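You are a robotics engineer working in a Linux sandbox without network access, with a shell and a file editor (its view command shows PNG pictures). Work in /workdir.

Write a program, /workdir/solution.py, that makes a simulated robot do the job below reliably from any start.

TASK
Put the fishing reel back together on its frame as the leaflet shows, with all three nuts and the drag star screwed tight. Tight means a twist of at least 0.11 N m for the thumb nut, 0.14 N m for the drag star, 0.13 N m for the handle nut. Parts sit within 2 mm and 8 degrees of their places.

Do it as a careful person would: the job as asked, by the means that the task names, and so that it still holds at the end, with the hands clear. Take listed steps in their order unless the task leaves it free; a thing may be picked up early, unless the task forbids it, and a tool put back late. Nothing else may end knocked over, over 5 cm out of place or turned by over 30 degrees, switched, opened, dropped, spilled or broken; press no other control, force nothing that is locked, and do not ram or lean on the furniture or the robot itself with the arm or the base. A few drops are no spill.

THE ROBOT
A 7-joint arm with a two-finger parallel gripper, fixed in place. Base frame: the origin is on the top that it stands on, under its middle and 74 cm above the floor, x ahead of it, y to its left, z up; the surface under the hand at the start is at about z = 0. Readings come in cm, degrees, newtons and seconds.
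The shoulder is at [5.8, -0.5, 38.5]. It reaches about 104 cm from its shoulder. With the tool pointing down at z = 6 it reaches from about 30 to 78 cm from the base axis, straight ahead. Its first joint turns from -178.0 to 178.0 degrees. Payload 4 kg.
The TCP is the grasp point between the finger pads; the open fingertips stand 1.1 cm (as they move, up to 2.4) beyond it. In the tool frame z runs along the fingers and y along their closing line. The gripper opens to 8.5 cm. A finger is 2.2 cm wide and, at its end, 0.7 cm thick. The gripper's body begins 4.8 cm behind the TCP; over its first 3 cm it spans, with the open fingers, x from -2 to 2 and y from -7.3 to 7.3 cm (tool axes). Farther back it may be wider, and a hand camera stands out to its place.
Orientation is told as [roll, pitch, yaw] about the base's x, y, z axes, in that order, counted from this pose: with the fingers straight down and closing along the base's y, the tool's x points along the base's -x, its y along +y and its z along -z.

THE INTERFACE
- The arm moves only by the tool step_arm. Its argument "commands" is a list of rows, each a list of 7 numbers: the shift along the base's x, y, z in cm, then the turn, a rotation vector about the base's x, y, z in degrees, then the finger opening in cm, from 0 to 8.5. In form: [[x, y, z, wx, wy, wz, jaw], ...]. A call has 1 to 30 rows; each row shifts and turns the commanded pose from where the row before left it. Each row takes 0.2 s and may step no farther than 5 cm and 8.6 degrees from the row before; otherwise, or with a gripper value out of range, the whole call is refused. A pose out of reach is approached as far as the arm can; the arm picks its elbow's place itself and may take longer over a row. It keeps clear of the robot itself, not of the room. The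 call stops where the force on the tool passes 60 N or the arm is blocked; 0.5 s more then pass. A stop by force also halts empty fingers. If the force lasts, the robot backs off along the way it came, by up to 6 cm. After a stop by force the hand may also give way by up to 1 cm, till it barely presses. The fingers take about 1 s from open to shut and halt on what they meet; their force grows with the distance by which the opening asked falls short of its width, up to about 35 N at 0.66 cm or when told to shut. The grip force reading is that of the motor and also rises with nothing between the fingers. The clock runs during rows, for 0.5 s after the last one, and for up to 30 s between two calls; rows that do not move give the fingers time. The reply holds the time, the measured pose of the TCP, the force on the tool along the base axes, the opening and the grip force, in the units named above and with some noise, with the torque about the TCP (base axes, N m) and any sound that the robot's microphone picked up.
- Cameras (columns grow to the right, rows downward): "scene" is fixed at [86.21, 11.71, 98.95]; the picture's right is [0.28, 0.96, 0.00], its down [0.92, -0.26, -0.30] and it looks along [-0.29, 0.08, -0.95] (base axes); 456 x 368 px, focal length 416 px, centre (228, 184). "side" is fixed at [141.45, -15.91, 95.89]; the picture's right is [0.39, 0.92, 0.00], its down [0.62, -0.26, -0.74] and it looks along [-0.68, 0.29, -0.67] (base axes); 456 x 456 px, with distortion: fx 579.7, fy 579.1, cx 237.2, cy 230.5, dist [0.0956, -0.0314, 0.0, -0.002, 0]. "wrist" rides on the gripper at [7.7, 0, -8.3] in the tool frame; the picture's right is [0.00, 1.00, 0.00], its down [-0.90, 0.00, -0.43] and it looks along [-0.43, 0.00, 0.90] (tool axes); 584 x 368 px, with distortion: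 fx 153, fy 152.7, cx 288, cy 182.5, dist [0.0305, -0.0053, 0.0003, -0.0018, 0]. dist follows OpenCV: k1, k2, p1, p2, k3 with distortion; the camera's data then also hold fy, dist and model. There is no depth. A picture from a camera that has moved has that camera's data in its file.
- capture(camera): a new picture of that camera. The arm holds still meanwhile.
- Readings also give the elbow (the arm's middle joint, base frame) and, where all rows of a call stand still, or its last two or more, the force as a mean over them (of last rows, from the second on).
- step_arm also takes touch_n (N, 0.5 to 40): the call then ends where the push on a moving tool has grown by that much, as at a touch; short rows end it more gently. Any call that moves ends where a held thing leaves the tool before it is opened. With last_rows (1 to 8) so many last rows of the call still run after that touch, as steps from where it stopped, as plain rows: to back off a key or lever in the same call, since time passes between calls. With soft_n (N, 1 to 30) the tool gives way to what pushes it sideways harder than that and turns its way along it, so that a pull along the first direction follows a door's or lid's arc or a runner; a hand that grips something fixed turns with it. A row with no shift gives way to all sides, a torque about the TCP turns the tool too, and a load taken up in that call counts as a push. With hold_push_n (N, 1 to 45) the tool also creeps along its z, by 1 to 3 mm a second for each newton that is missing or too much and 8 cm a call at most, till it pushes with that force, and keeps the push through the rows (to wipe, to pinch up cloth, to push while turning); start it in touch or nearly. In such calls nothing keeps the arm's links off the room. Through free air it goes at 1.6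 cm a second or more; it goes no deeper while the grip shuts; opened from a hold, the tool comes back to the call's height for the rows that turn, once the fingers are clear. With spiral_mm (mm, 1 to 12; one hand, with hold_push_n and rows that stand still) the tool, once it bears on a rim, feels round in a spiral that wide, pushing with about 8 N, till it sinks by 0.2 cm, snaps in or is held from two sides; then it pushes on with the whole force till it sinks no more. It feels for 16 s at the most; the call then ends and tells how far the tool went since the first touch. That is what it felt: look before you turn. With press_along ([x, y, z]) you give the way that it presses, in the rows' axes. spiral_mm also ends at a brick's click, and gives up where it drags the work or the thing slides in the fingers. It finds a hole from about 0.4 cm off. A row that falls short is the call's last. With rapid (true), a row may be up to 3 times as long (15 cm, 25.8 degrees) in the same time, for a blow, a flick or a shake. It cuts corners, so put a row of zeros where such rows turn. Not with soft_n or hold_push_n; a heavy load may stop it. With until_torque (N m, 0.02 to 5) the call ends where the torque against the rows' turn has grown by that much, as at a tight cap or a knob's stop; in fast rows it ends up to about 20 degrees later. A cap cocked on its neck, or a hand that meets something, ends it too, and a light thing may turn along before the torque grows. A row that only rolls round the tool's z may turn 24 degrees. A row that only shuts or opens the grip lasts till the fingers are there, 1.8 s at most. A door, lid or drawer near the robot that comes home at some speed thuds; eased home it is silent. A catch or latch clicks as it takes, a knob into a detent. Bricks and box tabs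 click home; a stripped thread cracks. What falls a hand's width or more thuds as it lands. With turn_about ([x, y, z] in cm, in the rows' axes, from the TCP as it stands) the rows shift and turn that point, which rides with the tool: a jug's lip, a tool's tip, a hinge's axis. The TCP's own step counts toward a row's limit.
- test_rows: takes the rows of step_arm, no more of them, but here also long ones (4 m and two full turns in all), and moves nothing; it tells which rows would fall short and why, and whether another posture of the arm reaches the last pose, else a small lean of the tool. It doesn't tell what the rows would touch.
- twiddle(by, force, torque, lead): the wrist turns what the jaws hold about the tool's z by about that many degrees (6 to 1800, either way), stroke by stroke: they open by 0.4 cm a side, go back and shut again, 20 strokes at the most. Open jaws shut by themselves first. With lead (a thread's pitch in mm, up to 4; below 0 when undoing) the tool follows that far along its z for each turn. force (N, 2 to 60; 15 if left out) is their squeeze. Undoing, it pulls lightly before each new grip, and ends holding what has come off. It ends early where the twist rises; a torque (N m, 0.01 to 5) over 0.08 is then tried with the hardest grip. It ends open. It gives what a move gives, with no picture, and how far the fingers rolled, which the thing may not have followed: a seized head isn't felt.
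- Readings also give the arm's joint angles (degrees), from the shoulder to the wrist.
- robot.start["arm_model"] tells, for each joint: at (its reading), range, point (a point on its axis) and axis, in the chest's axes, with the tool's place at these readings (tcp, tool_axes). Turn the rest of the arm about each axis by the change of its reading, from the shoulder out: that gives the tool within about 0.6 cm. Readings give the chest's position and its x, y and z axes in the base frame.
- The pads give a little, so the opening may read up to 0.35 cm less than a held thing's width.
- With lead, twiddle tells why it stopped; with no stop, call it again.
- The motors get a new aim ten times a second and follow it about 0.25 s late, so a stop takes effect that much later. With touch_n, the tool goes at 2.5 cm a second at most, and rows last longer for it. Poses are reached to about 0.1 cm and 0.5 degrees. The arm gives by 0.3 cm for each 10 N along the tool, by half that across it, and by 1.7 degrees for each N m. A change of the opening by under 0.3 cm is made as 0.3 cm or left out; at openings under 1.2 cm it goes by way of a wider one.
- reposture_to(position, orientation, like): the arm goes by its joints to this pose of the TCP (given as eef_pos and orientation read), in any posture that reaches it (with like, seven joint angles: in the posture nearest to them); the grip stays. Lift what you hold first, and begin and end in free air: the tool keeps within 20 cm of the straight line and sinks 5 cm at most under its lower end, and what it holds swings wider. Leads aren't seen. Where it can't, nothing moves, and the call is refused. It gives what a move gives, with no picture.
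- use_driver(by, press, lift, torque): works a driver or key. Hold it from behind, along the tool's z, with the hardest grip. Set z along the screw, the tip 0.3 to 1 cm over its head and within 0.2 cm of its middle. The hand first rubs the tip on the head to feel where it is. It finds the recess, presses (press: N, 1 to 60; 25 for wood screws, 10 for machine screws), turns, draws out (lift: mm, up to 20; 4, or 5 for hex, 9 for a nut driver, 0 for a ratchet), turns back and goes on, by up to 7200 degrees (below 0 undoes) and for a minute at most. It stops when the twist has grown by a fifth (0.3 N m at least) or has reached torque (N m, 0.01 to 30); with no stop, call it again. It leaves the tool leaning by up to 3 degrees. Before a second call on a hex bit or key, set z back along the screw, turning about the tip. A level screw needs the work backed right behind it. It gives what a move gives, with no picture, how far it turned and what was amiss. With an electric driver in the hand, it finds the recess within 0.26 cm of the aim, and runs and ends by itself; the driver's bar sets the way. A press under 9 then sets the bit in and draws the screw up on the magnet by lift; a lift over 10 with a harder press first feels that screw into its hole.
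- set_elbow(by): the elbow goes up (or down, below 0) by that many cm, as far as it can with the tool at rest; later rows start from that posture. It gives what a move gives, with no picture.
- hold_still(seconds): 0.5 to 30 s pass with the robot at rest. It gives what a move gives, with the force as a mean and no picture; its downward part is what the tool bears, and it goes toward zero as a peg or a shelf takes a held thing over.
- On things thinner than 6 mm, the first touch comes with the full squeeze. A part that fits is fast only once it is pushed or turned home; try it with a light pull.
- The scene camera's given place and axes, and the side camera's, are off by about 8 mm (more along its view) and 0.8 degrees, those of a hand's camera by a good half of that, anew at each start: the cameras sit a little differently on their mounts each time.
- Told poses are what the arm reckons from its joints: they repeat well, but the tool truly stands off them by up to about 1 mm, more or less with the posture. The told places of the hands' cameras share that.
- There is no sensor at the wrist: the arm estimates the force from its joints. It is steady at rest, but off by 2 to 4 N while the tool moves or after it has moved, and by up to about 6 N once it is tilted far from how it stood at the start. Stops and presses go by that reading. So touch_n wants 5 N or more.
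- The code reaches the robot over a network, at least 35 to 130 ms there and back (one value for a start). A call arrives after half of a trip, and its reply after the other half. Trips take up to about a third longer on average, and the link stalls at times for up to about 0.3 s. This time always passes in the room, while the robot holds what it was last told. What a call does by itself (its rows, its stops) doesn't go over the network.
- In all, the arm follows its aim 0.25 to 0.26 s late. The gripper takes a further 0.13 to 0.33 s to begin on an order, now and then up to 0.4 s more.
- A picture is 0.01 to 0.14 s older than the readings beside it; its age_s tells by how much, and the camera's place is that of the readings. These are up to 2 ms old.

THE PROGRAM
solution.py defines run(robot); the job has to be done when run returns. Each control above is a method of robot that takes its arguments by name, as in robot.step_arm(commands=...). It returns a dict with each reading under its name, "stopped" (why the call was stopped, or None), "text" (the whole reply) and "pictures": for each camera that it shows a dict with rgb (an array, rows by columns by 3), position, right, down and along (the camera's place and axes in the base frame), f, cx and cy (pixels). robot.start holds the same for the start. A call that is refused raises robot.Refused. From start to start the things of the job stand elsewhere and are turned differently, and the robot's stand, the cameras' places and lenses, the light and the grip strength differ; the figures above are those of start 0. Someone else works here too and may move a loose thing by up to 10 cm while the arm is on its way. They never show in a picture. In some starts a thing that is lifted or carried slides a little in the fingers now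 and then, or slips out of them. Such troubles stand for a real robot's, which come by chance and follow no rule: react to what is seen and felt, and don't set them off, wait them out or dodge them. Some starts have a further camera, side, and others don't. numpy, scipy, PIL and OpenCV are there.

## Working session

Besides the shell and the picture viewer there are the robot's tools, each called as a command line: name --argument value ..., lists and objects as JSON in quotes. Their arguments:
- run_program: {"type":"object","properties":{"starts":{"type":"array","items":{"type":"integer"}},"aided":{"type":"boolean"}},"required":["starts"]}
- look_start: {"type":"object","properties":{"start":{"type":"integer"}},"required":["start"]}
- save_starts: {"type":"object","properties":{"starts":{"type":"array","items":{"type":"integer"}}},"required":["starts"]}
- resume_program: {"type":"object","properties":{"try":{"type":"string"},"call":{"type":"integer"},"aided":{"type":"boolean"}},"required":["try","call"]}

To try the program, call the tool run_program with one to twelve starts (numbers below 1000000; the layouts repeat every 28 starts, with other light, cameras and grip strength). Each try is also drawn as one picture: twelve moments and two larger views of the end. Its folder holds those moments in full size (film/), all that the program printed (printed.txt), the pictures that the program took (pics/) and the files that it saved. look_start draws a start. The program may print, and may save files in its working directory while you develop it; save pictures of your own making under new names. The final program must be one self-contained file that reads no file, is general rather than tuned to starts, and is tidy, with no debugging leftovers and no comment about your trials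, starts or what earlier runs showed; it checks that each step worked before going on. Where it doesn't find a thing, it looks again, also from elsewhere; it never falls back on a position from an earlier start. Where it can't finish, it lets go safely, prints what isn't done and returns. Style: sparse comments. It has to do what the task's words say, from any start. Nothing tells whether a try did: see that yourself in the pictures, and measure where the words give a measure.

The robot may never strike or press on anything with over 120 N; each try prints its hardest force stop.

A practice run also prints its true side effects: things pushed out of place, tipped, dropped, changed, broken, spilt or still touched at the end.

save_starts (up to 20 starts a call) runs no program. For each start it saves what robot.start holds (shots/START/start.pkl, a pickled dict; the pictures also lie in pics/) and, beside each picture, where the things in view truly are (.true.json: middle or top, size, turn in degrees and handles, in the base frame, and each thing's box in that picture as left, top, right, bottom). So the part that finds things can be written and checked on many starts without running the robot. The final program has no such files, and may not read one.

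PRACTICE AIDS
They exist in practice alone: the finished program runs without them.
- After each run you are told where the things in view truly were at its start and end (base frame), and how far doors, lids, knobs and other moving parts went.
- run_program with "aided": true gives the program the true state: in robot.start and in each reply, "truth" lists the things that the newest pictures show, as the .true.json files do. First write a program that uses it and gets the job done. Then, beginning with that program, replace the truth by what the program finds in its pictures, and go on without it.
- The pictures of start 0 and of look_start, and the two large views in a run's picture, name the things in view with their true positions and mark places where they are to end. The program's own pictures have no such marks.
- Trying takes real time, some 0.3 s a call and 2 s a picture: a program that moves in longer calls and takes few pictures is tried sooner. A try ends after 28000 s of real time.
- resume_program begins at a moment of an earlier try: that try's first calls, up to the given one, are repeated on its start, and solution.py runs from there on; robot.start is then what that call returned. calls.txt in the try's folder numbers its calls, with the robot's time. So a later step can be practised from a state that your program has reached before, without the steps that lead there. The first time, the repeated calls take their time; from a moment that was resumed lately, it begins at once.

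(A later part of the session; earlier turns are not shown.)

```bash
cd /workdir; cat src/d_view.py src/e_fit.py
```

```text
# ---------------------------------------------------------------- pictures

SQUARE = np.ones((3, 3), 'u1')


def table_colour(rgb):
    r, g, b = (rgb[::2, ::2].reshape(-1, 3) + 1.).T
    blue = (b > 1.13 * r) & (g > 1.05 * r) & (b > .95 * g) & (b > 60)
    return np.median(np.c_[r, g, b][blue] if blue.sum() > 200 else np.c_[r, g, b], 0)


def shades(colour):
    """Lightness, warmth and greenness, all zero on the table."""
    r, g, b = np.moveaxis(np.log(np.maximum(colour, 0) + .03) - .03, -1, 0)
    return np.stack([(r + g + b) / 3, r - b, g - (r + b) / 2], -1)


def likeness(shade, colour, spread):
    return np.exp(-.5 * (((shade - shades(np.array(colour))) / spread) ** 2).sum(-1)).astype('f4')


class View:
    """A picture with its camera; mount corrects the told place and turn, in the camera's own axes."""

    def __init__(self, picture, mount=np.zeros(6), lens=None, opening=8.5):
        self.colour = (picture['rgb'] / table_colour(picture['rgb'])).astype('f4')
        self.focal = np.array([picture['f'], picture.get('fy', picture['f'])])
        self.centre = np.array([picture['cx'], picture['cy']])
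        self.lens = np.r_[picture.get('dist', ()), np.zeros(5)][:5]
        axes = Rotation.from_matrix(np.transpose([picture['right'], picture['down'], picture['along']]))
        self.told = pose(picture['position'], axes.as_matrix())
        self.tool, self.opening = None if lens is None else self.told @ inverse(lens), opening
        self.correct(mount)
        self.clear = self.unhidden()
        self.ground, self.heights = np.broadcast_to(np.float32(1), self.colour.shape), None

    def correct(self, mount):
        self.camera = self.told @ pose(mount[:3], spin(mount[3:]))
        self.place = self.camera[:3, 3]
        return self

    def project(self, points):
        local = (np.asarray(points, float) - self.place) @ self.camera[:3, :3]
        x, y = np.moveaxis(np.clip(local[..., :2] / np.maximum(local[..., 2:], 1e-3), -9, 9), -1, 0)
        k1, k2, p1, p2, k3 = self.lens
        r2 = np.minimum(x * x + y * y, 6.)
        gain = 1 + r2 * (k1 + r2 * (k2 + r2 * k3))
        bent = [x * gain + 2 * p1 * x * y + p2 * (r2 + 2 * x * x), y * gain + p1 * (r2 + 2 * y * y) + 2 * p2 * x * y]
        return np.stack(bent, -1) * self.focal + self.centre

    def sample(self, image, points):
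        pixels = self.project(points).astype('f4')
        return cv2.remap(image, pixels[..., 0], pixels[..., 1], cv2.INTER_LINEAR)

    def scale(self, point):
        """Pixels to a centimetre at that point."""
        return self.focal[0] / max((point - self.place) @ self.camera[:3, 2], 1.)

    def cover(self, mask, points, value=0):
        cv2.fillConvexPoly(mask, cv2.convexHull(self.project(points).round().astype('i4')), value)

    def unhidden(self, border=3):
        """One where the hand is not in the way."""
        mask = np.ones(self.colour.shape[:2], 'f4')
        if self.tool is not None:
            for box in hand_boxes(self.opening)[:5]:
                self.cover(mask, apply(self.tool, corners(box)))
        return cv2.erode(mask, np.ones((2 * border + 1,) * 2, 'u1'))

    def against(self, things):
        """The same view, with these things drawn as its ground in the colours that the picture gives them."""
        layers, labels = [], {}
        for thing, solid in ((thing, solid) for thing in things for solid in thing.kind.solids):
            steps = np.linspace(solid.bottom, solid.top, 2 + int((solid.top - solid.bottom) / .6))
            rings = [apply(thing.pose, level(solid.outline, z)) for z in steps]
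            label = labels.setdefault((thing.kind, solid.colour), 2 * len(labels) + 1)
            layers += [(np.vstack(pair), label) for pair in zip(rings, rings[1:]) if not solid.hole]
            layers.append((max(rings[0], rings[-1], key=lambda ring: ring[:, 2].mean()), label + 1))
        image = np.zeros((*self.clear.shape, 2), 'f4')
        for points, label in sorted(layers, key=lambda layer: round(layer[0][:, 2].mean(), 3)):
            self.cover(image, points, (label, points[:, 2].mean()))
        ground = np.ones_like(self.colour)
        for label in np.unique(image[..., 0][self.clear > 0])[1:]:
            ground[image[..., 0] == label] = np.median(self.colour[image[..., 0] * self.clear == label], 0)
        view = copy(self)
        view.ground, view.heights = cv2.GaussianBlur(ground, (0, 0), 1), cv2.dilate(image[..., 1], SQUARE)
        return view

    def strangeness(self):
        """For each pixel, from zero to one, how unlike its ground it is."""
        shade, ground = shades(self.colour), shades(self.ground)
        excess = np.maximum(shade - cv2.dilate(ground, SQUARE), (cv2.erode(ground, SQUARE) - shade) * (.5, 1, 1))
        return 1 - np.exp(-.5 * ((np.maximum(excess, 0) / (.2, .12, .07)) ** 2).sum(-1))


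def grid(middle, half, step, z):
    steps = np.arange(-round(half / step), round(half / step) + 1) * step
    x, y = np.meshgrid(middle[0] + steps, middle[1] + steps)
    return np.dstack([x, y, np.full_like(x, z)])


def spot_frame(view, middle, half):
    """The likeliest place of the frame, a red disc on a wooden board on the table, and its score."""
    places = grid(middle, half, .5, FRAME.face)
    shade = shades(view.sample(view.colour, places))
    wood, red = likeness(shade, WOOD, (.5, .25, .1)), likeness(shade, RED, (.5, .35, .2))
    table = likeness(shade, TABLE, (.55, .12, .06))
    best = 0., None
    for yaw in range(0, 180, 6):
        x, y, _ = np.moveaxis(grid((0, 0), 11, .5, 0) @ rz(yaw), -1, 0)
        radius, beyond = np.hypot(x, y), np.maximum(abs(x) - 8, abs(y) - 5.7)
        zones = [(wood, (beyond < -.4) & (radius > 5)), (red, (radius < 3.8) & (radius > 1.3)),
                 (table, (beyond > .6) & (beyond < 2))]
        score = np.prod([cv2.filter2D(image, -1, (zone / zone.sum()).astype('f4')) for image, zone in zones], 0)
        if score.max() > best[0]:
            best = score.max(), flat(*places.reshape(-1, 3)[score.argmax(), :2], yaw)
    return best

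FINE = 4
BLUR = .85
CONTRAST = (np.eye(3) - .55 / 3).astype('f4')      # shadows change lightness, so colour counts for more
SLIDES = [(1, 0, 0, 0, 0, 0), (0, 1, 0, 0, 0, 0)]
RISE = [(0, 0, 1, 0, 0, 0)]
TIPS = [(0, 0, 0, 1, 0, 0), (0, 0, 0, 0, 1, 0)]
TURN = [(0, 0, 0, 0, 0, 1)]


def coverage(view, kind, where, window, blur=BLUR):
    """For each pixel of the window, the share of the ground and of each colour's level and steep faces."""
    low, size = window
    pixels = ((view.project(apply(where, kind.ends)) - low + .5) * FINE - .5) * 16
    pixels = np.clip(pixels, -2e5, 2e5).round().astype('i4')
    eye, lying, faces = apply(inverse(where), view.place)[2], int(abs(where[2, 2]) < .75), []
    for solid in kind.solids:
        count, label = len(solid.outline), 1 + 2 * kind.colours.index(solid.colour)
        both, pixels = pixels[:2 * count], pixels[2 * count:]
        nearness = -abs(eye - np.clip(eye, solid.bottom, solid.top))
        if not solid.hole:
            faces.append((nearness, 0, label + 1 - lying, cv2.convexHull(both)))
        if nearness:
            faces.append((nearness, 1 + solid.hole, label + lying, both[count:] if eye > solid.top else both[:count]))
    labels = np.zeros(size[::-1] * FINE, 'u1')
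    for _, _, label, outline in sorted(faces, key=lambda face: face[:2]):
        cv2.fillConvexPoly(labels, outline, label, shift=4)
    shares = [cv2.resize(cv2.compare(labels, label, cv2.CMP_EQ), tuple(size), interpolation=cv2.INTER_AREA)
              for label in range(len(kind.palette))]
    return cv2.GaussianBlur(np.dstack(shares).astype('f4') / 255, (0, 0), blur)


def nudged(where, move):
    """The pose shifted, and turned about its own origin."""
    return pose(where[:3, 3] + move[:3], spin(move[3:]) @ where[:3, :3])


def displacement(kind, a, b):
    """How far the points of a thing are apart at most between two of its poses."""
    return np.linalg.norm(apply(a, kind.ends) - apply(b, kind.ends), axis=1).max()


class Patch:
    """The pixels of a view on and round a thing, with the colours that explain them best."""

    def __init__(self, view, kind, where, usable=None, ring=2.5, blur=BLUR):
        self.view, self.kind, self.where, self.blur = view, kind, where, blur
        outline = view.project(apply(where, kind.ends))
        limits = np.array(view.colour.shape[1::-1])
        low = np.clip(np.floor(outline.min(0) - ring - 3), 0, limits - 2).astype(int)
        high = np.clip(np.ceil(outline.max(0) + ring + 3), low + 2, limits).astype(int)
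        self.window = low, high - low
        crop = np.s_[low[1]:high[1], low[0]:high[0]]
        shares = coverage(view, kind, where, self.window, blur)
        outside = cv2.distanceTransform((shares[..., 0] > .5).astype('u1'), cv2.DIST_L2, 3)
        weights = np.clip(ring + 1 - outside, 0, 1) * (view.clear if usable is None else usable)[crop]
        self.chosen = weights > 0
        self.weights, self.shares = weights[self.chosen], shares[self.chosen]
        self.pixels, self.ground = view.colour[crop][self.chosen], view.ground[crop][self.chosen]
        plain = self.pixels - self.shares[:, :1] * (self.ground - 1)
        area = cv2.contourArea(cv2.convexHull(outline.astype('f4')))
        self.seen = (self.weights @ (1 - self.shares[:, 0])) / max((1 - shares[..., 0]).sum(), 1.)
        self.seen *= min(1., cv2.contourArea(cv2.convexHull(np.clip(outline, 0, limits).astype('f4'))) / max(area, 1.))
        self.trust = self.weights
        for _ in range(3):
            weighted = self.shares.T * self.trust
            self.palette = np.linalg.solve(weighted @ self.shares + .5 * np.eye(len(kind.palette)),
                                           weighted @ plain + .5 * kind.palette)
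            self.error = (plain - self.shares @ self.palette) @ CONTRAST
            self.trust = self.weights / (1 + (self.error ** 2).sum(1) / .15 ** 2)

    def gain(self):
        """How much better the thing explains the pixels than the bare ground does."""
        bare, drawn = [np.log1p((error ** 2).sum(1) / .2 ** 2)
                       for error in ((self.pixels - self.ground + 1 - self.palette[0]) @ CONTRAST, self.error)]
        return self.weights @ (bare - drawn)

    def slopes(self, moves):
        """How the pixels change with each move, and the moves scaled to about a third of a pixel."""
        step = .3 / self.view.scale(self.where[:3, 3])
        sizes = np.array([step if any(move[:3]) else np.degrees(step / self.kind.radius) for move in moves])
        change = np.array([np.subtract(*[coverage(self.view, self.kind, nudged(self.where, np.multiply(move, size * way)),
                                                  self.window, self.blur)[self.chosen] for way in (1, -1)]) / (2 * size)
                           for move, size in zip(moves, sizes)])
        return (change @ self.palette + change[..., :1] * (self.ground - 1)) @ CONTRAST


def fit(views, kind, where, moves=None, blurs=(BLUR,) * 5, masks=None, stride=.4, **options):
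    """Moves the thing's pose till its drawing agrees with the views."""
    moves = moves or SLIDES + TURN * bool(kind.symmetry or not upright(where))
    for blur in blurs:
        normal, pull = 1e-3 * np.eye(len(moves)), np.zeros(len(moves))
        for view, mask in zip(views, masks or [None] * len(views)):
            patch = Patch(view, kind, where, mask, blur=blur, **options)
            slopes = patch.slopes(moves)
            normal += np.einsum('apc,p,bpc->ab', slopes, patch.trust, slopes)
            pull += np.einsum('apc,p,pc->a', slopes, patch.trust, patch.error)
        move = 1.4 * np.linalg.solve(normal, pull) @ moves
        length = np.linalg.norm(move[:3]) + np.radians(np.linalg.norm(move[3:])) * kind.radius
        where = nudged(where, move * min(1, stride / max(length, 1e-9)))
        if length < .004 and blur == blurs[-1]:
            break
    return where


def misfit(view, kind, where):
    """The mean disagreement of the picture with the thing in its usual colours, from zero to one."""
    patch = Patch(view, kind, where)
    gaps = ((shades(patch.pixels) - shades(patch.shares @ kind.palette)) / (.5, .25, .12)) ** 2
    return 1 - patch.weights @ np.exp(-.5 * gaps.sum(1)) / max(patch.weights.sum(), 1.)


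def calibrate(views, frame):
    """The hand camera's mounting error and the frame's pose, from the marks on the frame."""
    mount, sightings = np.zeros(6), []
    guesses = [fit([view], FRAME, frame, blurs=(2.5, 2.5, 2, 1.5, 1.2, 1, 1, 1)) for view in views]
    place = np.r_[frame[:2, 3], heading(frame[:3, 0])]

    def errors(values):
        return np.concatenate([view.correct(values[:6]).project(apply(flat(*values[6:]), mark)) - pixel
                               for view, mark, pixel in sightings] + [values[:6] * .02])

    for _ in range(2):
        sightings.clear()
        for (view, guess), (kind, mark) in itertools.product(zip(views, guesses), MARKS):
            start = guess @ pose(mark)
            found = fit([view], kind, start, blurs=(1.3,) + (BLUR,) * 5, ring=2)
            if apart(found, start) < .4 and Patch(view, kind, found).seen > .9:
                sightings.append((view, mark, view.project(found[:3, 3])))
        if len(sightings) < 3 * len(views):
            raise Trouble('too few marks of the frame were seen')
        result = least_squares(errors, np.r_[mount, place], loss='cauchy', f_scale=.3)
        mount, place = result.x[:6], result.x[6:]
        guesses = [flat(*place)] * len(views)
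        spread = np.median(abs(errors(result.x)))
    if spread > .4:
        raise Trouble('the marks of the frame do not agree')
    frame = min((flat(*place[:2], place[2] + half) for half in (0, 180)),
                key=lambda where: sum(misfit(view, FRAME, where) for view in views))
    return mount, frame, spread, len(sightings)


def spot_leaflet(views, frame):
    """The pose of the leaflet: paper within its sheet's outline and none just outside of it."""
    def border(inset):
        across, up = np.linspace(inset - 21, 21 - inset, 15), np.linspace(inset, 30 - inset, 11)
        return np.vstack([sheet_points(across, up[[0, -1], None]), sheet_points(across[[0, -1], None], up)])

    papers = [(likeness(shades(view.colour), PAPER, (.45, .13, .06)) - .3) * view.clear for view in views]
    points = np.vstack([border(.5), sheet_points(np.linspace(-18, 18, 9)[:, None], np.linspace(3, 27, 6)), border(-.7)])
    signs = np.r_[np.ones(len(points) - len(border(0))), -np.ones(len(border(0)))]

    def best(xs, ys, yaws):
        offsets = np.array(list(itertools.product(xs, ys, [0])), float)[:, None]
        scores = [sum(view.sample(paper, apply(frame, points @ rz(yaw).T + offsets)) @ signs
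                      for view, paper in zip(views, papers)) for yaw in yaws]
        yaw, offset = np.unravel_index(np.argmax(scores), np.shape(scores))
        return *offsets[offset, 0, :2], yaws[yaw], np.max(scores) / len(views)

    x, y, yaw, _ = best(np.arange(-24, 25, 2), np.arange(16, 48, 1.5), np.arange(-45, 46, 5))
    x, y, yaw, score = best(*[middle + np.arange(-5, 6) * step for middle, step in ((x, .4), (y, .3), (yaw, 1))])
    return frame @ flat(x, y, yaw), score
```

```bash
cd /workdir; cat src/f_search.py src/g_bench.py
```

```text
# ---------------------------------------------------------------- finding things

FAIR, POOR = .32, .25
SURE, TIPPED, FALLEN = range(3)     # a thing stands as it was seen, may have tipped over, or may lie anyhow


@dataclass(eq=False)
class Thing:
    kind: Kind
    pose: np.ndarray = None
    fitted: bool = False
    doubt: int = SURE
    askew: bool = False
    retaken: int = 0
    turned: float = 0.
    last_seen: np.ndarray = None
    misses: tuple = ()      # tool poses with which it was not got hold of
    duds: tuple = ()        # poses in which it only seemed to be there

    @property
    def middle(self):
        """The place on the ground under its middle."""
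        return apply(self.pose, self.kind.middle(self.pose[2, 2] > .7)) * (1, 1, 0)

    @property
    def footing(self):
        """The height of what it lies on."""
        return max(0, self.cloud[:, 2].min()) if self.askew else 0.

    @property
    def cloud(self):
        return apply(self.pose, self.kind.cloud)

    @property
    def pieces(self):
        return [apply(self.pose, solid.ends) for solid in self.kind.solids if not solid.hole]


def masked(view, pieces, thing=None):
    """One where neither the hand nor any of these convex pieces is seen, except those behind the thing."""
    mask = np.ones_like(view.clear)
    for piece in pieces:
        view.cover(mask, piece)
    if thing is not None:
        front = np.zeros_like(mask)
        for piece in thing.pieces:
            view.cover(front, piece, 1)
        reach = np.linalg.norm(thing.pose[:2, 3] - view.place[:2])
        for piece in pieces:
            if np.linalg.norm(piece[:, :2] - view.place[:2], axis=1).min() < reach:
                view.cover(front, piece)
        mask = np.maximum(mask, front)
    return view.clear * cv2.erode(mask, np.ones((3, 3), 'u1'))


def worth(view, places):
    """How well the view shows these places: near and from above is best."""
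    sight = view.place - places
    distance = np.linalg.norm(sight, axis=-1)
    return (sight[..., 2] / distance) ** 2 * (30 / distance) ** 2


def agreement(kind, shares, pixels, ground=TABLE):
    """For each pixel, how well the usual colours explain it under some shading and gloss."""
    palette = np.tile(kind.palette, (len(pixels), 1, 1))
    palette[:, 0] = np.multiply(ground, .8)
    shiny = np.r_[0, np.repeat([colour in METALS for colour in kind.colours], 2)]
    steep, shares = np.arange(len(kind.palette)) % 2 == 0, shares[..., None]
    expected = (shares * palette).sum(1)
    doubts = np.hstack([shares * palette * (.3 + .2 * shiny[:, None]), shares * .3 * (shiny * steep)[:, None] * TABLE,
                        (1 - shares[:, :1]) * .1 * np.array(PALE),
                        .25 * np.sqrt(shares) * (palette - expected[:, None])])
    spread = np.einsum('pli,plj->pij', doubts, doubts) + (.02 + .04 * expected.max(1))[:, None, None] ** 2 * np.eye(3)
    gaps = pixels - expected
    return np.exp(-.25 * (gaps * np.linalg.solve(spread, gaps[..., None])[..., 0]).sum(1))


def rating(views, masks, kind, where):
    """From zero to one, how well the thing, with table or wood round it, explains the views."""
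    inside, around, seen = np.array([0, 1e-3]), np.array([1e-3, 1e-3]), 0.
    for view, mask in zip(views, masks):
        patch = Patch(view, kind, where, mask, ring=max(2.5, .5 * view.scale(where[:3, 3])))
        agrees = np.maximum(agreement(kind, patch.shares, patch.pixels, patch.ground),
                            .9 * agreement(kind, patch.shares, patch.pixels, np.multiply(WOOD, .8)))
        agrees = np.stack([agrees, np.ones_like(agrees)])
        inside = inside + agrees @ (patch.weights * (1 - patch.shares[:, 0]))
        around = around + agrees @ (patch.weights * patch.shares[:, 0])
        seen = max(seen, patch.seen)
    return inside[0] / inside[1] * around[0] / around[1] * min(1, seen / .7)


def merged(things, origin):
    """Upright things as one shape in the origin's axes."""
    solids = []
    for thing in things:
        local = inverse(origin) @ thing.pose
        solids += [replace(solid, outline=apply(local, level(solid.outline, 0))[:, :2], bottom=solid.bottom + local[2, 3],
                           top=solid.top + local[2, 3]) for solid in thing.kind.solids]
    return Kind('reel', solids, 0.)


def likeliest(views, things, options):
    """The one among the options, each a list of further things, that explains the views best."""
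    origin, scores = things[0].pose, np.zeros(len(options))
    shapes = [merged(things + option, origin) for option in options]
    cloud = np.vstack([thing.cloud for option in options for thing in option])
    for view in views:
        low, high = np.clip(bounds(view.project(cloud)) + [[-3], [4]], 0, view.colour.shape[1::-1]).astype(int)
        crop = np.s_[low[1]:high[1], low[0]:high[0]]
        if view.clear[crop].any():
            chosen = view.clear[crop] > 0
            scores += [agreement(shape, coverage(view, shape, origin, (low, high - low))[chosen],
                                 view.colour[crop][chosen]).sum() for shape in shapes]
    log('likeliest', scores - scores.max())
    return options[scores.argmax()]


def postures(kind, peak, lean):
    """Guesses at the pose of a thing that rests so with its middle at the peak."""
    turns = range(0, 360, 45) if kind.symmetry == 360 or lean % 180 else [0]
    return [peak @ flat(0, 0, turn) @ kind.resting(lean) for turn in turns]


def gain(views, masks, kind, where):
    return sum(Patch(view, kind, where, mask, ring=3).gain() for view, mask in zip(views, masks))


def ranked(views, masks, kind, poses):
    """The poses from the likeliest down; in doubt a thing is taken to be upright."""
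    return sorted(poses, key=lambda where: -(1 + .04 * upright(where)) * gain(views, masks, kind, where))


def best_fit(views, masks, kind, guesses):
    rough = ranked(views[:1], masks, kind, [fit(views[:1], kind, guess, None, (2, 1.5, 1.2, 1), masks) for guess in guesses])
    fine = [fit(views, kind, guess, None, (1.2, 1, BLUR, BLUR), masks) for guess in rough[:len(views)]]
    return ranked(views, masks, kind, fine)[0]


def top_view(kind, where, half, step):
    """The number of each colour of the thing as it is seen from above, and zero round it."""
    labels = np.zeros((2 * round(half / step) + 1,) * 2, 'u1')
    for solid in sorted(kind.solids, key=lambda solid: apply(where, solid.ends)[:, 2].max()):
        if not solid.hole:
            outline = hull(apply(where, solid.ends)[:, :2]) / step + len(labels) // 2
            cv2.fillConvexPoly(labels, (outline * 16).round().astype('i4'), kind.colours.index(solid.colour) + 1, shift=4)
    return labels


class Search:
    """Looks for things on a square of the table, in the parts of the views that nothing known explains."""
    STEP = .3

    def __init__(self, views, middle, half, pieces):
        self.views, self.masks = views, [masked(view, pieces) for view in views]
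        self.places = grid(middle, half, self.STEP, 0.)
        self.shades = [shades(view.colour).astype('f4') for view in views]
        self.worths = [worth(view, self.places).astype('f4') for view in views]
        table = [view.sample(cv2.blur(likeness(shade, TABLE, (.6, .12, .07)), (2, 2)) * view.clear, self.places)
                 for view, shade in zip(views, self.shades)]
        self.bare = np.max(table, 0)

    def open_spots(self):
        """Places with much bare table round them."""
        room = cv2.distanceTransform((cv2.blur(self.bare, (3, 3)) > .4).astype('u1'), cv2.DIST_L2, 5) * self.STEP
        return list(self.places[::10, ::10][room[::10, ::10] > 7])

    def explain(self, pieces):
        self.masks = [mask * masked(view, pieces) for view, mask in zip(self.views, self.masks)]

    def peaks(self, kind, lean, count=4):
        """Places and turns at which the thing's main colour shows, with bare table round it."""
        rest, yaws = kind.resting(lean), kind.yaws(lean, 15)
        half = np.abs(apply(rest, kind.ends)[:, :2]).max() + 1.8
        plans = [top_view(kind, flat(0, 0, yaw) @ rest, half, self.STEP) for yaw in yaws]
        main = np.bincount(plans[0][plans[0] > 0]).argmax()
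        colour, height = kind.colours[main - 1], apply(rest, kind.middle(lean < 45))[2]
        sums = np.zeros((*self.bare.shape, 2), 'f4')
        for view, shade, mask, weight in zip(self.views, self.shades, self.masks, self.worths):
            image = np.dstack([likeness(shade, colour, (.7 if colour in METALS else .45, .2, .11)) * mask, mask])
            sums += view.sample(image, self.places + height * UP) * weight[..., None]
        coloured = (sums[..., 0] + .1 * sums[..., 1]) / (sums[..., 1] + .05) * (1.2 - self.bare)
        bare = np.maximum(self.bare, .7 * (sums[..., 1] < .05))
        scores = []
        for plan in plans:
            gap = cv2.distanceTransform((plan == 0).astype('u1'), cv2.DIST_L2, 3) * self.STEP
            inner, ring = [cv2.filter2D(image, -1, (zone / zone.sum()).astype('f4'))
                           for image, zone in ((coloured, plan == main), (bare, (gap > .2) & (gap < 1)))]
            scores.append(inner * ring ** 2)
        best, found = np.max(scores, 0), []
        while len(found) < count and best.max() > max(.04, .3 * found[0][0] if found else 0):
            cell = np.unravel_index(best.argmax(), best.shape)
            yaw = yaws[np.argmax([score[cell] for score in scores])]
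            found.append((best[cell], flat(*self.places[cell][:2], yaw)))
            cv2.circle(best, tuple(map(int, cell[::-1])), int((kind.radius + .5) / self.STEP), 0, -1)
        return [where for _, where in found]

    def best_views(self, kind, where, count=3):
        cloud = apply(where, kind.cloud)[None]
        values = [worth(view, where[:3, 3]) * view.sample(mask, cloud).mean() ** 2
                  for view, mask in zip(self.views, self.masks)]
        order = [index for index in np.argsort(values)[::-1][:count] if values[index] > .02]
        return [self.views[index] for index in order], [self.masks[index] for index in order]

    def judge(self, kind, peak, lean):
        views, masks = self.best_views(kind, peak @ kind.resting(lean))
        where = best_fit(views, masks, kind, postures(kind, peak, lean)) if views else peak
        return rating(views, masks, kind, where), where

    def assign(self, kinds, leaning=False):
        """Yields the kinds with their poses, the surest first, each on what the others have left."""
        kinds = list(kinds)
        while kinds:
            sought = [*dict.fromkeys(kinds), *[stack for stack in STACKS if set(STACKS[stack]) <= set(kinds)]]
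            options = [(kind, *self.judge(kind, peak, lean))
                       for kind in sought for lean in (0,) + kind.leans * leaning for peak in self.peaks(kind, lean)]
            taken, bar = [], max([FAIR] + [.7 * score for _, score, _ in options])
            for kind, score, where in sorted(options, key=lambda option: -option[1] - .03 * option[0].radius):
                members = STACKS.get(kind, {kind: 0})
                alone = all(apart(where, thing.pose) > thing.kind.radius + .3 for thing in taken)
                if score > bar and alone and set(members) <= set(kinds):
                    taken.append(Thing(kind, where))
                    for member, z in members.items():
                        kinds.remove(member)
                        yield member, raised(where, z), score
            if not taken:
                return
            self.explain([piece for thing in taken for piece in thing.pieces])


def in_sight(views, height):
    """For each view, one where nothing known hides what is at this height."""
    return [view.clear * (view.heights < height + .3) for view in views]


def strays(views, kind, middle, half, supports, count=2):
    """The places on the table or the supports at which the views agree on the thing's colours instead of the ground's."""
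    step = max(.4, half / 60)
    places = np.stack([grid(middle, half, step, z) for z in np.arange(.3, 17, step)])
    sums, weights = np.log(.1) * .4, .4
    for view in views:
        alike = np.max([likeness(shades(view.colour), colour, (.6, .25, .13)) for colour in kind.colours], 0)
        image = np.dstack([cv2.blur(alike * view.strangeness(), (3, 3)), view.clear, view.heights]).astype('f4')
        signs, clear, heights = np.moveaxis([view.sample(image, layer) for layer in places], -1, 0)
        weight = clear * (heights < places[..., 2]) * np.minimum(worth(view, places), 1)
        sums, weights = sums + weight * np.log(signs + .1), weights + weight
    scores, found = gaussian_filter(np.exp(sums / weights) - .1, kind.radius / step / 2, mode='constant'), []
    scores *= np.minimum(KDTree(supports).query(places, distance_upper_bound=9)[0], places[..., 2]) < kind.radius + 1
    while len(found) < count and scores.max() > .04:
        log('stray', kind.name, places.reshape(-1, 3)[scores.argmax()], scores.max())
        found.append(places.reshape(-1, 3)[scores.argmax()])
        scores[np.linalg.norm(places - found[-1], axis=-1) < kind.radius + 1.5] = 0
    return found


def centred(kind, axes, place):
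    return pose(place - kind.centre(pose(axes=axes)), axes)


def fallen_pose(views, kind, place, priors):
    """The pose of a thing with its middle near that place, and whether it is askew: at none of the priors and not
    resting on the bare table."""
    masks, anyhow = in_sight(views, place[2]), SLIDES + RISE + TIPS + TURN

    def merit(where):
        return max(0, gain(views, masks, kind, where)) * rating(views, masks, kind, where) * (1 + .05 * where[2, 2])

    def refined(guesses, moves):
        guesses = ranked(views, masks, kind, guesses)
        for keep, blurs, stride in ((16, (3, 3, 2.5, 2, 1.5), .3 * kind.radius + .2), (5, (1.5, 1.5, 1.2, 1, 1), .6),
                                    (2, (BLUR,) * 6, .4)):
            guesses = sorted((fit(views, kind, guess, moves, blurs, masks, stride, ring=blurs[0] + 2)
                              for guess in guesses[:keep]), key=merit, reverse=True)
        return guesses[0]

    rests = [flat(*place[:2], yaw) @ kind.resting(lean) for lean in (0, *kind.leans) for yaw in kind.yaws(lean, 30)]
    grounded = refined(priors + rests, SLIDES + TURN)
    perched = refined([centred(kind, rest[:3, :3], place) for rest in rests], SLIDES + RISE + TURN)
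    tumbled = [centred(kind, axes, place) for axes in Rotation.random(40 + kind.symmetry, random_state=0).as_matrix()]
    rough = max(refined([grounded, perched], anyhow), refined(tumbled, anyhow), key=merit)
    leaning = refined([centred(kind, rough[:3, :3] @ rz(turn) @ ry(flip), kind.centre(rough))
                       for turn in kind.yaws(0, 45) for flip in (0, 180)], anyhow)
    best = np.argmax([1.12 * merit(grounded), 1.05 * merit(perched), merit(leaning)])
    log('fallen', kind.name, place, *[(kind.centre(w), round(lean_of(w)), round(merit(w))) for w in (grounded, perched, leaning)], best)
    return (grounded, perched, leaning)[best], best > 0

# ---------------------------------------------------------------- the bench

OUTLOOKS = (-30, 9), (-30, -15), (0, -18), (30, -15), (30, 9), (0, 12)
SAFE_HEIGHT = 9.
HOLDERS = BLOCK, PEG


class Bench:
    """The robot with what it knows of the table."""

    def __init__(self, robot):
        self.robot, self.arm = robot, Arm(robot)
        self.lens = inverse(self.arm.tool) @ View(robot.start['pictures']['wrist']).told
        self.mount = np.zeros(6)
        self.frame = self.leaflet = None
        self.things = [Thing(kind) for kind in [seat.kind for seat in SEATS] + list(HOLDERS)]
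        self.spots = []

    def picture(self):
        picture = self.robot.capture(camera='wrist')['pictures']['wrist']
        return View(picture, self.mount, self.lens, self.arm.width)

    def known(self, *without):
        things = [Thing(STAND, np.eye(4)), Thing(FRAME, self.frame), Thing(LEAFLET, self.leaflet), *self.things]
        return [thing for thing in things if thing.pose is not None and thing not in without]

    def obstacles(self, *without):
        return np.vstack([thing.cloud for thing in self.known(*without)])

    def pieces(self, *without):
        return [piece for thing in self.known(*without) for piece in thing.pieces]

    def travel(self, goal):
        self.arm.obstacles = self.obstacles()
        self.arm.travel(goal)

    def viewpoint(self, target, height, side=None):
        """A tool pose that has the camera as nearly over the target as the arm can bring it."""
        self.arm.obstacles = self.obstacles()
        bearing, options = self.arm.bearing(target), []
        side = bearing if side is None else side
        for turn, tilt, pull in itertools.product(range(-180, 180, 30), range(-30, 46, 15), range(-24, 25, 4)):
            axes = pointing(side + turn, tilt)
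            eye = target + rz(bearing) @ (pull, 0, height)
            x, y, z = (target - eye) @ axes
            if -.6 * z < x < .12 * z and abs(y) < .8 * z:
                options.append((abs(pull) + abs(tilt) / 6 + abs(turn) / 45, pose(eye - axes @ CAMERA, axes)))
        for _, tool in sorted(options, key=lambda option: option[0]):
            if self.arm.free(tool, 2.5):
                return tool
        raise Trouble('no place to look from')

    def look(self, target, height, side=None):
        self.travel(self.viewpoint(np.asarray(target, float), height, side))
        return self.picture()

    def find_frame(self):
        """Finds the frame and the leaflet, and corrects the hand camera's mounting on the way."""
        self.arm.floor = 27.5
        self.arm.move(raised(self.arm.aim, max(0, 33 - self.arm.aim[2, 3])))
        spots = [spot_frame(View(picture), (35, 10), 70) for picture in self.robot.start['pictures'].values()]
        targets = [where[:3, 3] for score, where in sorted(spots, key=lambda spot: -spot[0]) if score > .05]
        targets += [self.arm.shoulder * (1, 1, 0) + rz(bearing) @ (50, 0, 0) for bearing in (30, -10, 70, -50)]
        for target in targets:
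            score, frame = spot_frame(self.look(target, 42), target, 35)
            if score > .12:
                break
        else:
            raise Trouble('the frame was not found')
        views = [self.look(frame[:3, 3], 42)]
        self.frame, self.arm.floor = spot_frame(views[0], frame[:3, 3], 16)[1], SAFE_HEIGHT
        middle, bearing = self.frame[:3, 3], self.arm.bearing(self.frame[:3, 3])
        for turn, height, ahead in ((90, 27, -4), (150, 16.5, 0), (75, 16.5, -5), (0, 16.5, 0),
                                    (-75, 16.5, -5), (-150, 16.5, 0), (-90, 27, 4)):
            self.travel(pose(middle + rz(bearing + turn) @ (ahead, 0, height), pointing(bearing + turn)))
            views.append(self.picture())
        self.mount, self.frame, spread, count = calibrate(views[1:], self.frame)
        views = [view.correct(self.mount) for view in views]
        self.leaflet, score = spot_leaflet(views, self.frame)
        log('calibrated', self.mount, self.frame[:2, 3], heading(self.frame[:3, 0]), spread, count, 'leaflet', self.leaflet[:2, 3], heading(self.leaflet[:3, 0]), score)
        return views

    def prepare(self):
        for tries_left in (2, 1, 0):
            try:
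                return self.survey(self.find_frame(), (False, True))
            except Trouble:
                if not tries_left:
                    raise

    def missing(self):
        return [thing for thing in self.things if thing.pose is None and thing.kind.grips]

    def identify(self, views, middle, half, passes=(True,)):
        """Gives a pose to each thing that has none and shows in the views."""
        search = Search(views, middle, half, self.pieces())
        for leaning in passes:
            wanted = [thing for thing in self.things if thing.pose is None]
            for kind, where, score in search.assign([thing.kind for thing in wanted], leaning):
                thing = next(thing for thing in wanted if thing.kind is kind and thing.pose is None)
                thing.pose, thing.askew, thing.doubt = where, False, max(thing.doubt, TIPPED if leaning else SURE)
                log('found', kind.name, where[:3, 3], heading(where[:3, 0]), where[2, 2], score)
            if not self.missing():
                break
        return search

    def survey(self, views, passes=(True,)):
        """Looks over the whole table, and again from other places while a part is missing."""
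        outlooks = [apply(self.frame, (x, y, 0)) for x, y in OUTLOOKS]
        others = [self.arm.shoulder * (1, 1, 0) + rz(bearing) @ (reach, 0, 0)
                  for reach, way in ((28, 1), (72, -1)) for bearing in range(-60, 101, 40)[::way]]
        for targets in (outlooks, others):
            views += self.overlook([(target, 30) for target in targets])
            search = self.identify(views, self.frame[:2, 3], 66, passes)
            self.spots = self.spots or search.open_spots()
            if not self.missing():
                break

    def overlook(self, outlooks):
        """Views taken with the hand high over whatever may lie on the table."""
        self.arm.floor, views = SAFE_HEIGHT, []
        for outlook in outlooks:
            with suppress(Trouble):
                views.append(self.look(*outlook))
        self.arm.floor = 0.
        return views

    def lose(self, thing, place):
        """Forgets where the thing is, and the holder that it may have been moved with."""
        thing.pose, thing.last_seen = None, place * (1, 1, 0)
        for other in self.things:
            if other.kind in HOLDERS and other.pose is not None and apart(other.pose, pose(place)) < 1:
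                other.pose = None

    def backed(self, views, thing):
        return [view.against(self.known(thing)) for view in views]

    def strays(self, thing, views, middle, half):
        supports = [other.cloud for other in self.known(thing) if other.kind not in (STAND, LEAFLET)]
        return strays(views, thing.kind, middle, half, np.vstack(supports))

    def leads(self, thing):
        """Poses at which a lost thing may be: round where it was last seen, round the reel, then anywhere."""
        views, middle = [], self.frame[:3, 3]
        for place, half in ((thing.last_seen, 27), (middle, 27), (middle, 66)):
            if place is None:
                continue
            log('SEEK', thing.kind.name, place, half)
            thing.pose = None
            if half < 30:
                sides = self.arm.bearing(place) + np.array([90, 0, -90])
                views += self.overlook([(place + rz(side) @ (7, 0, 0), 27, side) for side in sides])
                self.identify(views, place, half)
            else:
                self.survey(views)
            if thing.pose is not None:
                yield thing.pose
            for spot in self.strays(thing, self.backed(views, thing), place, half):
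                thing.doubt, thing.askew = FALLEN, True
                yield centred(thing.kind, np.eye(3), spot)

    def flanking(self):
        """Views from either side of where the hand is."""
        middle, views = self.arm.aim, []
        for offset in (9, -9):
            tool = middle @ pose((0, offset, 0))
            if self.arm.free(tool, 2):
                self.travel(tool)
                views.append(self.picture())
        return views

    def confirm(self, thing, views, leans=()):
        """Refines the thing's pose from close views, trying these other leans too, and tells whether it is there."""
        if thing.askew:
            views = self.backed(views, thing)
            masks = in_sight(views, thing.kind.centre(thing.pose)[2])
        else:
            holders = [other for other in self.things if other.kind in HOLDERS]
            masks = [masked(view, self.pieces(thing, *holders), thing) for view in views]
        guesses = [[thing.pose]] + [postures(thing.kind, pose(thing.middle), lean) for lean in leans]
        where = ranked(views, masks, thing.kind, [best_fit(views, masks, thing.kind, poses) for poses in guesses])[0]
        score = min(rating(some, masks, thing.kind, where) for some in (views, views[:1]))
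        log('confirm', thing.kind.name, where[:3, 3], 'moved', apart(where, thing.pose), 'up', where[2, 2], 'score', score, len(views), leans or '')
        if score > (FAIR if thing.askew else POOR):
            thing.pose = where
        return thing.pose is where

    def examine(self, thing):
        """Makes sure of a thing's pose from close by; returns the view from above, or None if it is not there."""
        expected, view = thing.pose, self.look(thing.middle + thing.footing * UP, 18 + thing.kind.face)
        tag('look', thing.kind.name, thing.pose)
        if thing.doubt == SURE and self.confirm(thing, [view]) and apart(thing.pose, expected) < .5:
            return view
        views = [view] + self.flanking()
        if thing.doubt == FALLEN:
            backed, priors = self.backed(views, thing), [] if thing.askew else [thing.pose]
            for place in self.strays(thing, backed, thing.middle, thing.kind.radius + 2)[:1]:
                thing.pose, thing.askew = fallen_pose(backed, thing.kind, place, priors)
        return view if self.confirm(thing, views, () if thing.askew else (0, *thing.kind.leans)) else None

    def locate(self, thing):
        """Finds a thing, brings its neighbours up to date and returns the view from above."""
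        view = thing.pose is not None and self.examine(thing)
        if not view and thing.pose is not None:
            self.lose(thing, thing.middle)
        fresh = (lead for lead in self.leads(thing) if all(apart(lead, dud) > 2 for dud in thing.duds))
        leads = itertools.chain(fresh, self.leads(thing))
        while not view:
            thing.pose = next(leads, None)
            if thing.pose is None:
                raise Impasse(f'the {thing.kind.name} was not found')
            with suppress(Trouble):
                view = self.examine(thing)
        for other in self.known(thing):
            if other.kind.grips and not other.fitted and apart(other.pose, thing.pose) < other.kind.radius + 6:
                self.confirm(other, [view])
        return view

    def inspect(self, place):
        """Views of a place on the reel."""
        view = self.look(place, 15)
        return [view] + self.flanking()

    def reel(self, *without):
        return [Thing(FRAME, self.frame)] + [thing for thing in self.things if thing.fitted and thing not in without]
```

```bash
cd /workdir; cat dev/build.sh dev/devtail.py dev/m_main.py dev/m_drop.py dev/load.py dev/ed.py dev/show.sh; ls runs | tail -20; df -h /workdir | tail -1
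```

```text
#!/bin/bash
# build.sh MAIN : development build
cd /workdir; cat src/[a-y]_*.py | sed 's/^def run(robot)/def real_run(robot)/' > solution.py; cat dev/devtail.py dev/$1 >> solution.py; python -m py_compile solution.py

# ======== development harness (not part of the final program)
import pickle as _pk, time as _tm, traceback as _tb
np.set_printoptions(precision=2, suppress=True, linewidth=200)
_LOG = open('log.txt', 'w'); _T0 = _tm.time(); _REC = []; _NOW = [0., 0]; _TRUTH = []
def log(*a):
    print(f'[{_NOW[0]:.0f}s #{_NOW[1]} p{len(_REC)} r{_tm.time()-_T0:.0f}]', *[round(float(x), 3) if isinstance(x, (float, np.floating)) else x for x in a], file=_LOG, flush=True)
def tag(*a):
    if _REC: _REC[-1].setdefault('tags', []).append(a)
_SKIP = ('t:','eef_pos','orientation','force','wrist_torque','gripper_w','grip_force','joint','elbow','chest')
class Proxy:
    def __init__(s, robot):
        s._r = robot; s.start = robot.start; s.Refused = robot.Refused; s.last = robot.start
        _TRUTH[:] = robot.start.get('truth', [])
    def __getattr__(s, name):
        f = getattr(s._r, name)
        def call(**k):
            try: r = f(**k)
            except s._r.Refused as e:
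                log('   .', name, 'REFUSED', str(e)[:200]); raise
            _NOW[1] += 1
            if 't' in r: _NOW[0] = r['t']
            if name == 'capture':
                p = dict(r['pictures'][k['camera']]); p['rgb'] = cv2.imencode('.png', p['rgb'])[1]
                _REC.append(dict(pic=p, truth=r.get('truth'), width=s.last['gripper_width'], call=_NOW[1], joints=s.last['joint angles']))
                _TRUTH[:] = r.get('truth') or []
            elif 'eef_pos' in r:
                s.last = r
                if name == 'twiddle' and not hasattr(Proxy, 'told'): Proxy.told = 1; log('KEYS', list(r))
                t = [l for l in r['text'].split('\n') if not l.startswith(_SKIP)]
                o = {a: b for a, b in k.items() if a not in ('commands', 'position', 'orientation', 'like')}
                log('   .', name[:4], len(k.get('commands', ())), o or '', 'p', r['eef_pos'], 'o', r['orientation'], 'F', r['force'], 'w', r['gripper_width'], 'g', r['grip_force'], 'q', [round(x) for x in r['joint angles']], t or '')
            return r
        return call
def run(robot):
    try: dev_main(Proxy(robot))
    except Exception:
        log(_tb.format_exc()); print('EXC', _tb.format_exc()[-300:])
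    finally:
        _pk.dump(dict(rec=_REC, start={k: v for k, v in robot.start.items()}, extra=globals().get('EXTRA')), open('rec.pkl', 'wb'))

EXTRA = {}
_ff = Job.find_frame
def _find_frame(job):
    views = _ff(job); EXTRA.update(lens=job.lens, mount=job.mount, frame=job.frame, leaflet=job.leaflet); return views
Job.find_frame = _find_frame
def dev_main(robot):
    real_run(robot)

EXTRA = {}
def T(name, near):
    ts = [t for t in _TRUTH if t['name'] == name]
    return min(ts, key=lambda t: np.linalg.norm(np.subtract(t['centre'], near))) if ts else None
def dev_main(robot):
    job = Job(robot); arm = job.arm; job.prepare()
    EXTRA.update(lens=job.lens, mount=job.mount, frame=job.frame, leaflet=job.leaflet, drops=[])
    rng = np.random.default_rng(int(abs(job.frame[0, 3]) * 1000) + SEED)
    st = dict(inject=False, intact=True)
    real_travel = arm.travel
    def travel(goal):
        if not (st['inject'] and arm.load and goal[2, 3] > 12 and apart(goal, job.frame) < 9): return real_travel(goal)
        st['inject'] = False
        length, out, legs = arm.route(goal, dict(opening=min(arm.width, 8.5), load=arm.load))
        rows = arm.rows(arm.aim, out, 3.) if length else []; joints = arm.solve(out, False); at = out
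        for spot, end in legs:
            path = [at] + [tool for _, _, tool in arm.sweep(joints, end)[1:-1]] + [spot]
            rows += [row for a, b in zip(path, path[1:]) for row in arm.rows(a, b, 2.5)]; at, joints = spot, end
        rows += arm.rows(at, goal, 2.5)
        lengths = np.cumsum([np.linalg.norm(r[:3]) for r in rows]); k = int(np.searchsorted(lengths, rng.uniform(0, lengths[-1])))
        rows = rows[:k + 3]
        for row in rows[max(0, k - 1):]: row[6] = min(8.5, arm.width + .6)
        rows += [[0, 0, 0, 0, 0, 0, rows[-1][6]]] * 2
        load = arm.load; arm.load = None
        for first in range(0, len(rows), 30): arm.note(robot.step_arm(commands=rows[first:first + 30]))
        arm.aim = arm.tool; thing = st['thing']; here = arm.tool[:3, 3].copy()
        # record views of where it truly is
        known = [(t.kind.name, t.pose, t.fitted) for t in job.things]; n0 = len(_REC)
        arm.grip(3.); job.picture(); ts = [t for t in _TRUTH if t['name'] == thing.kind.name and not any(o.kind is thing.kind and o.pose is not None and apart(o.pose, pose(t['centre'])) < .4 for o in job.things)]
        t = ts[0] if ts else None; back_to = arm.aim
        if t is not None and t['centre'][2] > -1:
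            c = np.array(t['centre']); local = apply(inverse(job.frame), c)
            log('DROP', thing.kind.name, 'share', k / len(lengths), 'from', apply(inverse(job.frame), here), 'at', local, 'z', c[2], 'tilt', t['tilt'], 'away', np.linalg.norm((c - here)[:2]), 'intact', st['intact'])
        else: log('DROP', thing.kind.name, 'unseen', 'from', apply(inverse(job.frame), here))
        EXTRA['drops'].append(dict(name=thing.kind.name, known=known, first=n0, here=here, truth=t))
        raise Slip('injected')
    arm.travel = travel
    first = int(rng.integers(0, 5)) * (rng.random() < .6)
    for n, (thing, seat) in enumerate(zip(job.things, SEATS)):
        st.update(inject=n >= first, thing=thing); t0 = _NOW[0]; count = len(EXTRA['drops'])
        if seat.tight and seat.kind is not STAR: seat = replace(seat, tight=0.)
        if not st['intact']:
            real_insert = Job.insert
            def insert(thing, seat):
                if st['inject']: return real_insert(job, thing, seat)
                job.set_down(thing); raise StopIteration
            job.insert = insert; seat = replace(seat, tight=0.)
        try:
            job.complete(thing, seat); result = 'OK'
        except StopIteration: result = 'OK-held'
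        except Impasse as e:
            result = 'FAIL ' + str(e); st['intact'] = st['intact'] and seat.kind in (THUMB_NUT, PINION); job.withdraw(thing)
            if len(EXTRA['drops']) > count:
                arm.floor = SAFE_HEIGHT; d = EXTRA['drops'][-1]; d['close'] = len(_REC)
                t = d['truth'] or next((t for r in _REC[::-1][:25] for t in r['truth'] or [] if t['name'] == thing.kind.name), None)
                if t is not None and t['centre'][2] > -1:
                    for turn in (90, 0, -90):
                        with suppress(Trouble, robot.Refused):
                            b = arm.bearing(np.array(t['centre'])); job.look(np.array(t['centre']) + rz(b + turn) @ (5, 0, 0), 19, b + turn)
                    t = T(thing.kind.name, t['centre']); log('LEFT', t)
                arm.floor = 0.
            thing.pose = None; thing.kind = replace(thing.kind, grips=()); job.things.remove(thing); job.things.insert(n, Thing(SCREW, pose((0, 0, 0))))
        if len(EXTRA['drops']) > count: EXTRA['drops'][-1].update(result=result, last=len(_REC))
        log('RESULT', seat.kind.name, result, 'dt', _NOW[0] - t0)
    print('done')
SEED = 0
import sys,pickle,json,time,glob,os
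for f in sorted(glob.glob('/workdir/src/[a-y]_*.py')): exec(compile(open(f).read(),f,'exec'))
sys.path.insert(0,'/workdir/dev')
from v import tile
np.set_printoptions(precision=3,suppress=True,linewidth=180)
def start(i): return pickle.load(open(f'/workdir/shots/{i}/start.pkl','rb'))
class Fake:
    def __init__(s,i): s.start=start(i)
def tool_of(r): return pose(r['eef_pos'],Rotation.from_euler('xyz',r['orientation'],degrees=True).as_matrix()@TOOL_DOWN)
def bgr(c): return np.ascontiguousarray(np.clip(c*np.array([112,138,148]),0,255).astype('u1')[...,::-1])
def zoom(v,c,half,k,img=None):
    im=bgr(v.colour if img is None else img); M=np.array([[k,0,-k*(c[0]-half)],[0,k,-k*(c[1]-half)]],float)
    return cv2.warpAffine(im,M,(int(2*half*k),int(2*half*k)),flags=cv2.INTER_CUBIC),lambda uv:((uv-(np.array(c)-half))*k)
def poly(im,pts,col=(0,255,0)): cv2.polylines(im,[(np.asarray(pts)*16).round().astype('i4')],True,col,1,cv2.LINE_AA,4)
def log(*a): print(*a)
def tag(*a): pass
KINDS={k.name: k for k in (SPOOL, PLATE, PINION, GEAR, WASHER, SLEEVE, COVER, THUMB_NUT, STAR, HANDLE, HANDLE_NUT, BLOCK, PEG)}
def true_pose(t):
    w = flat(*t['centre'][:2], t['yaw'], t['foot_top_z'][0])
    return w @ flat(0, .4) if t['name'] in ('bridge plate','side cover') else w
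class Run:
        d=pickle.load(open(f'/workdir/runs/{path}/rec.pkl','rb')); s.rec=d['rec']; s.start=d['start']; s.x=d['extra']; s.path=path
        s.lens=inverse(tool_of(s.start))@View(s.start['pictures']['wrist']).told
    def view(s,i):
        r=s.rec[i]; p=dict(r['pic']); p['rgb']=cv2.imdecode(p['rgb'],1)
        v=View(p,s.x.get('mount',np.zeros(6)),s.lens,r['width']); v.truth=r['truth']; v.tags=r.get('tags',[]); v.index=i
        return v
    def tagged(s,t,name=None): return [i for i,r in enumerate(s.rec) if any(g[0]==t and (name is None or g[1]==name) for g in r.get('tags',[]))]
DATA=[f'012_start{i}' for i in (0,2,3,4,7,9,11,16,22,24,26,27)]

D13=[f'013_start{i}' for i in (1,5,6,8,10,12,13,14,15,17,19,26)]
def truth_of(v,k,near):
    ts=[t for t in v.truth or [] if t['name']==k.name]
    if not ts: return None
    t=min(ts,key=lambda t:np.linalg.norm(true_pose(t)[:3,3]-near[:3,3])); return true_pose(t),t
D14=[f'014_start{i}' for i in (1,8,11,12,19,20,21,23,25,18,3,7)]
def edit(path,*pairs):
    s=open(path).read()
    for a,b in pairs:
        assert a in s,(path,a)
        s=s.replace(a,b)
    open(path,'w').write(s)
def between(path,a,b,new):
    s=open(path).read(); i=s.index(a); j=s.index(b,i) if b else len(s)
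    open(path,'w').write(s[:i]+new+s[j:])
#!/bin/bash
# show.sh RUN NAME NTH [LINES]
awk -v n="$3" -v pat="] DROP $2" 'index($0,pat){c++; if(c==n)f=1} f{print} f&&/\] RESULT/{exit}' /workdir/runs/$1/log.txt | grep -v "   \. " | sed -E 's/ r[0-9]+\]/]/; s/^\[[0-9]+s /[/; s/(thumb|drag|main|paddle|side|bridge|line) //g; s/ +/ /g' | cut -c1-130 | head -${4:-14}
018_start15
018_start16
018_start2
018_start20
018_start24
018_start4
018_start7
018_start9
019_start100
019_start101
019_start102
019_start103
019_start104
019_start105
019_start106
019_start107
019_start108
019_start109
019_start110
019_start111
/dev/vda        252G  3.9G   78G   5% /
```

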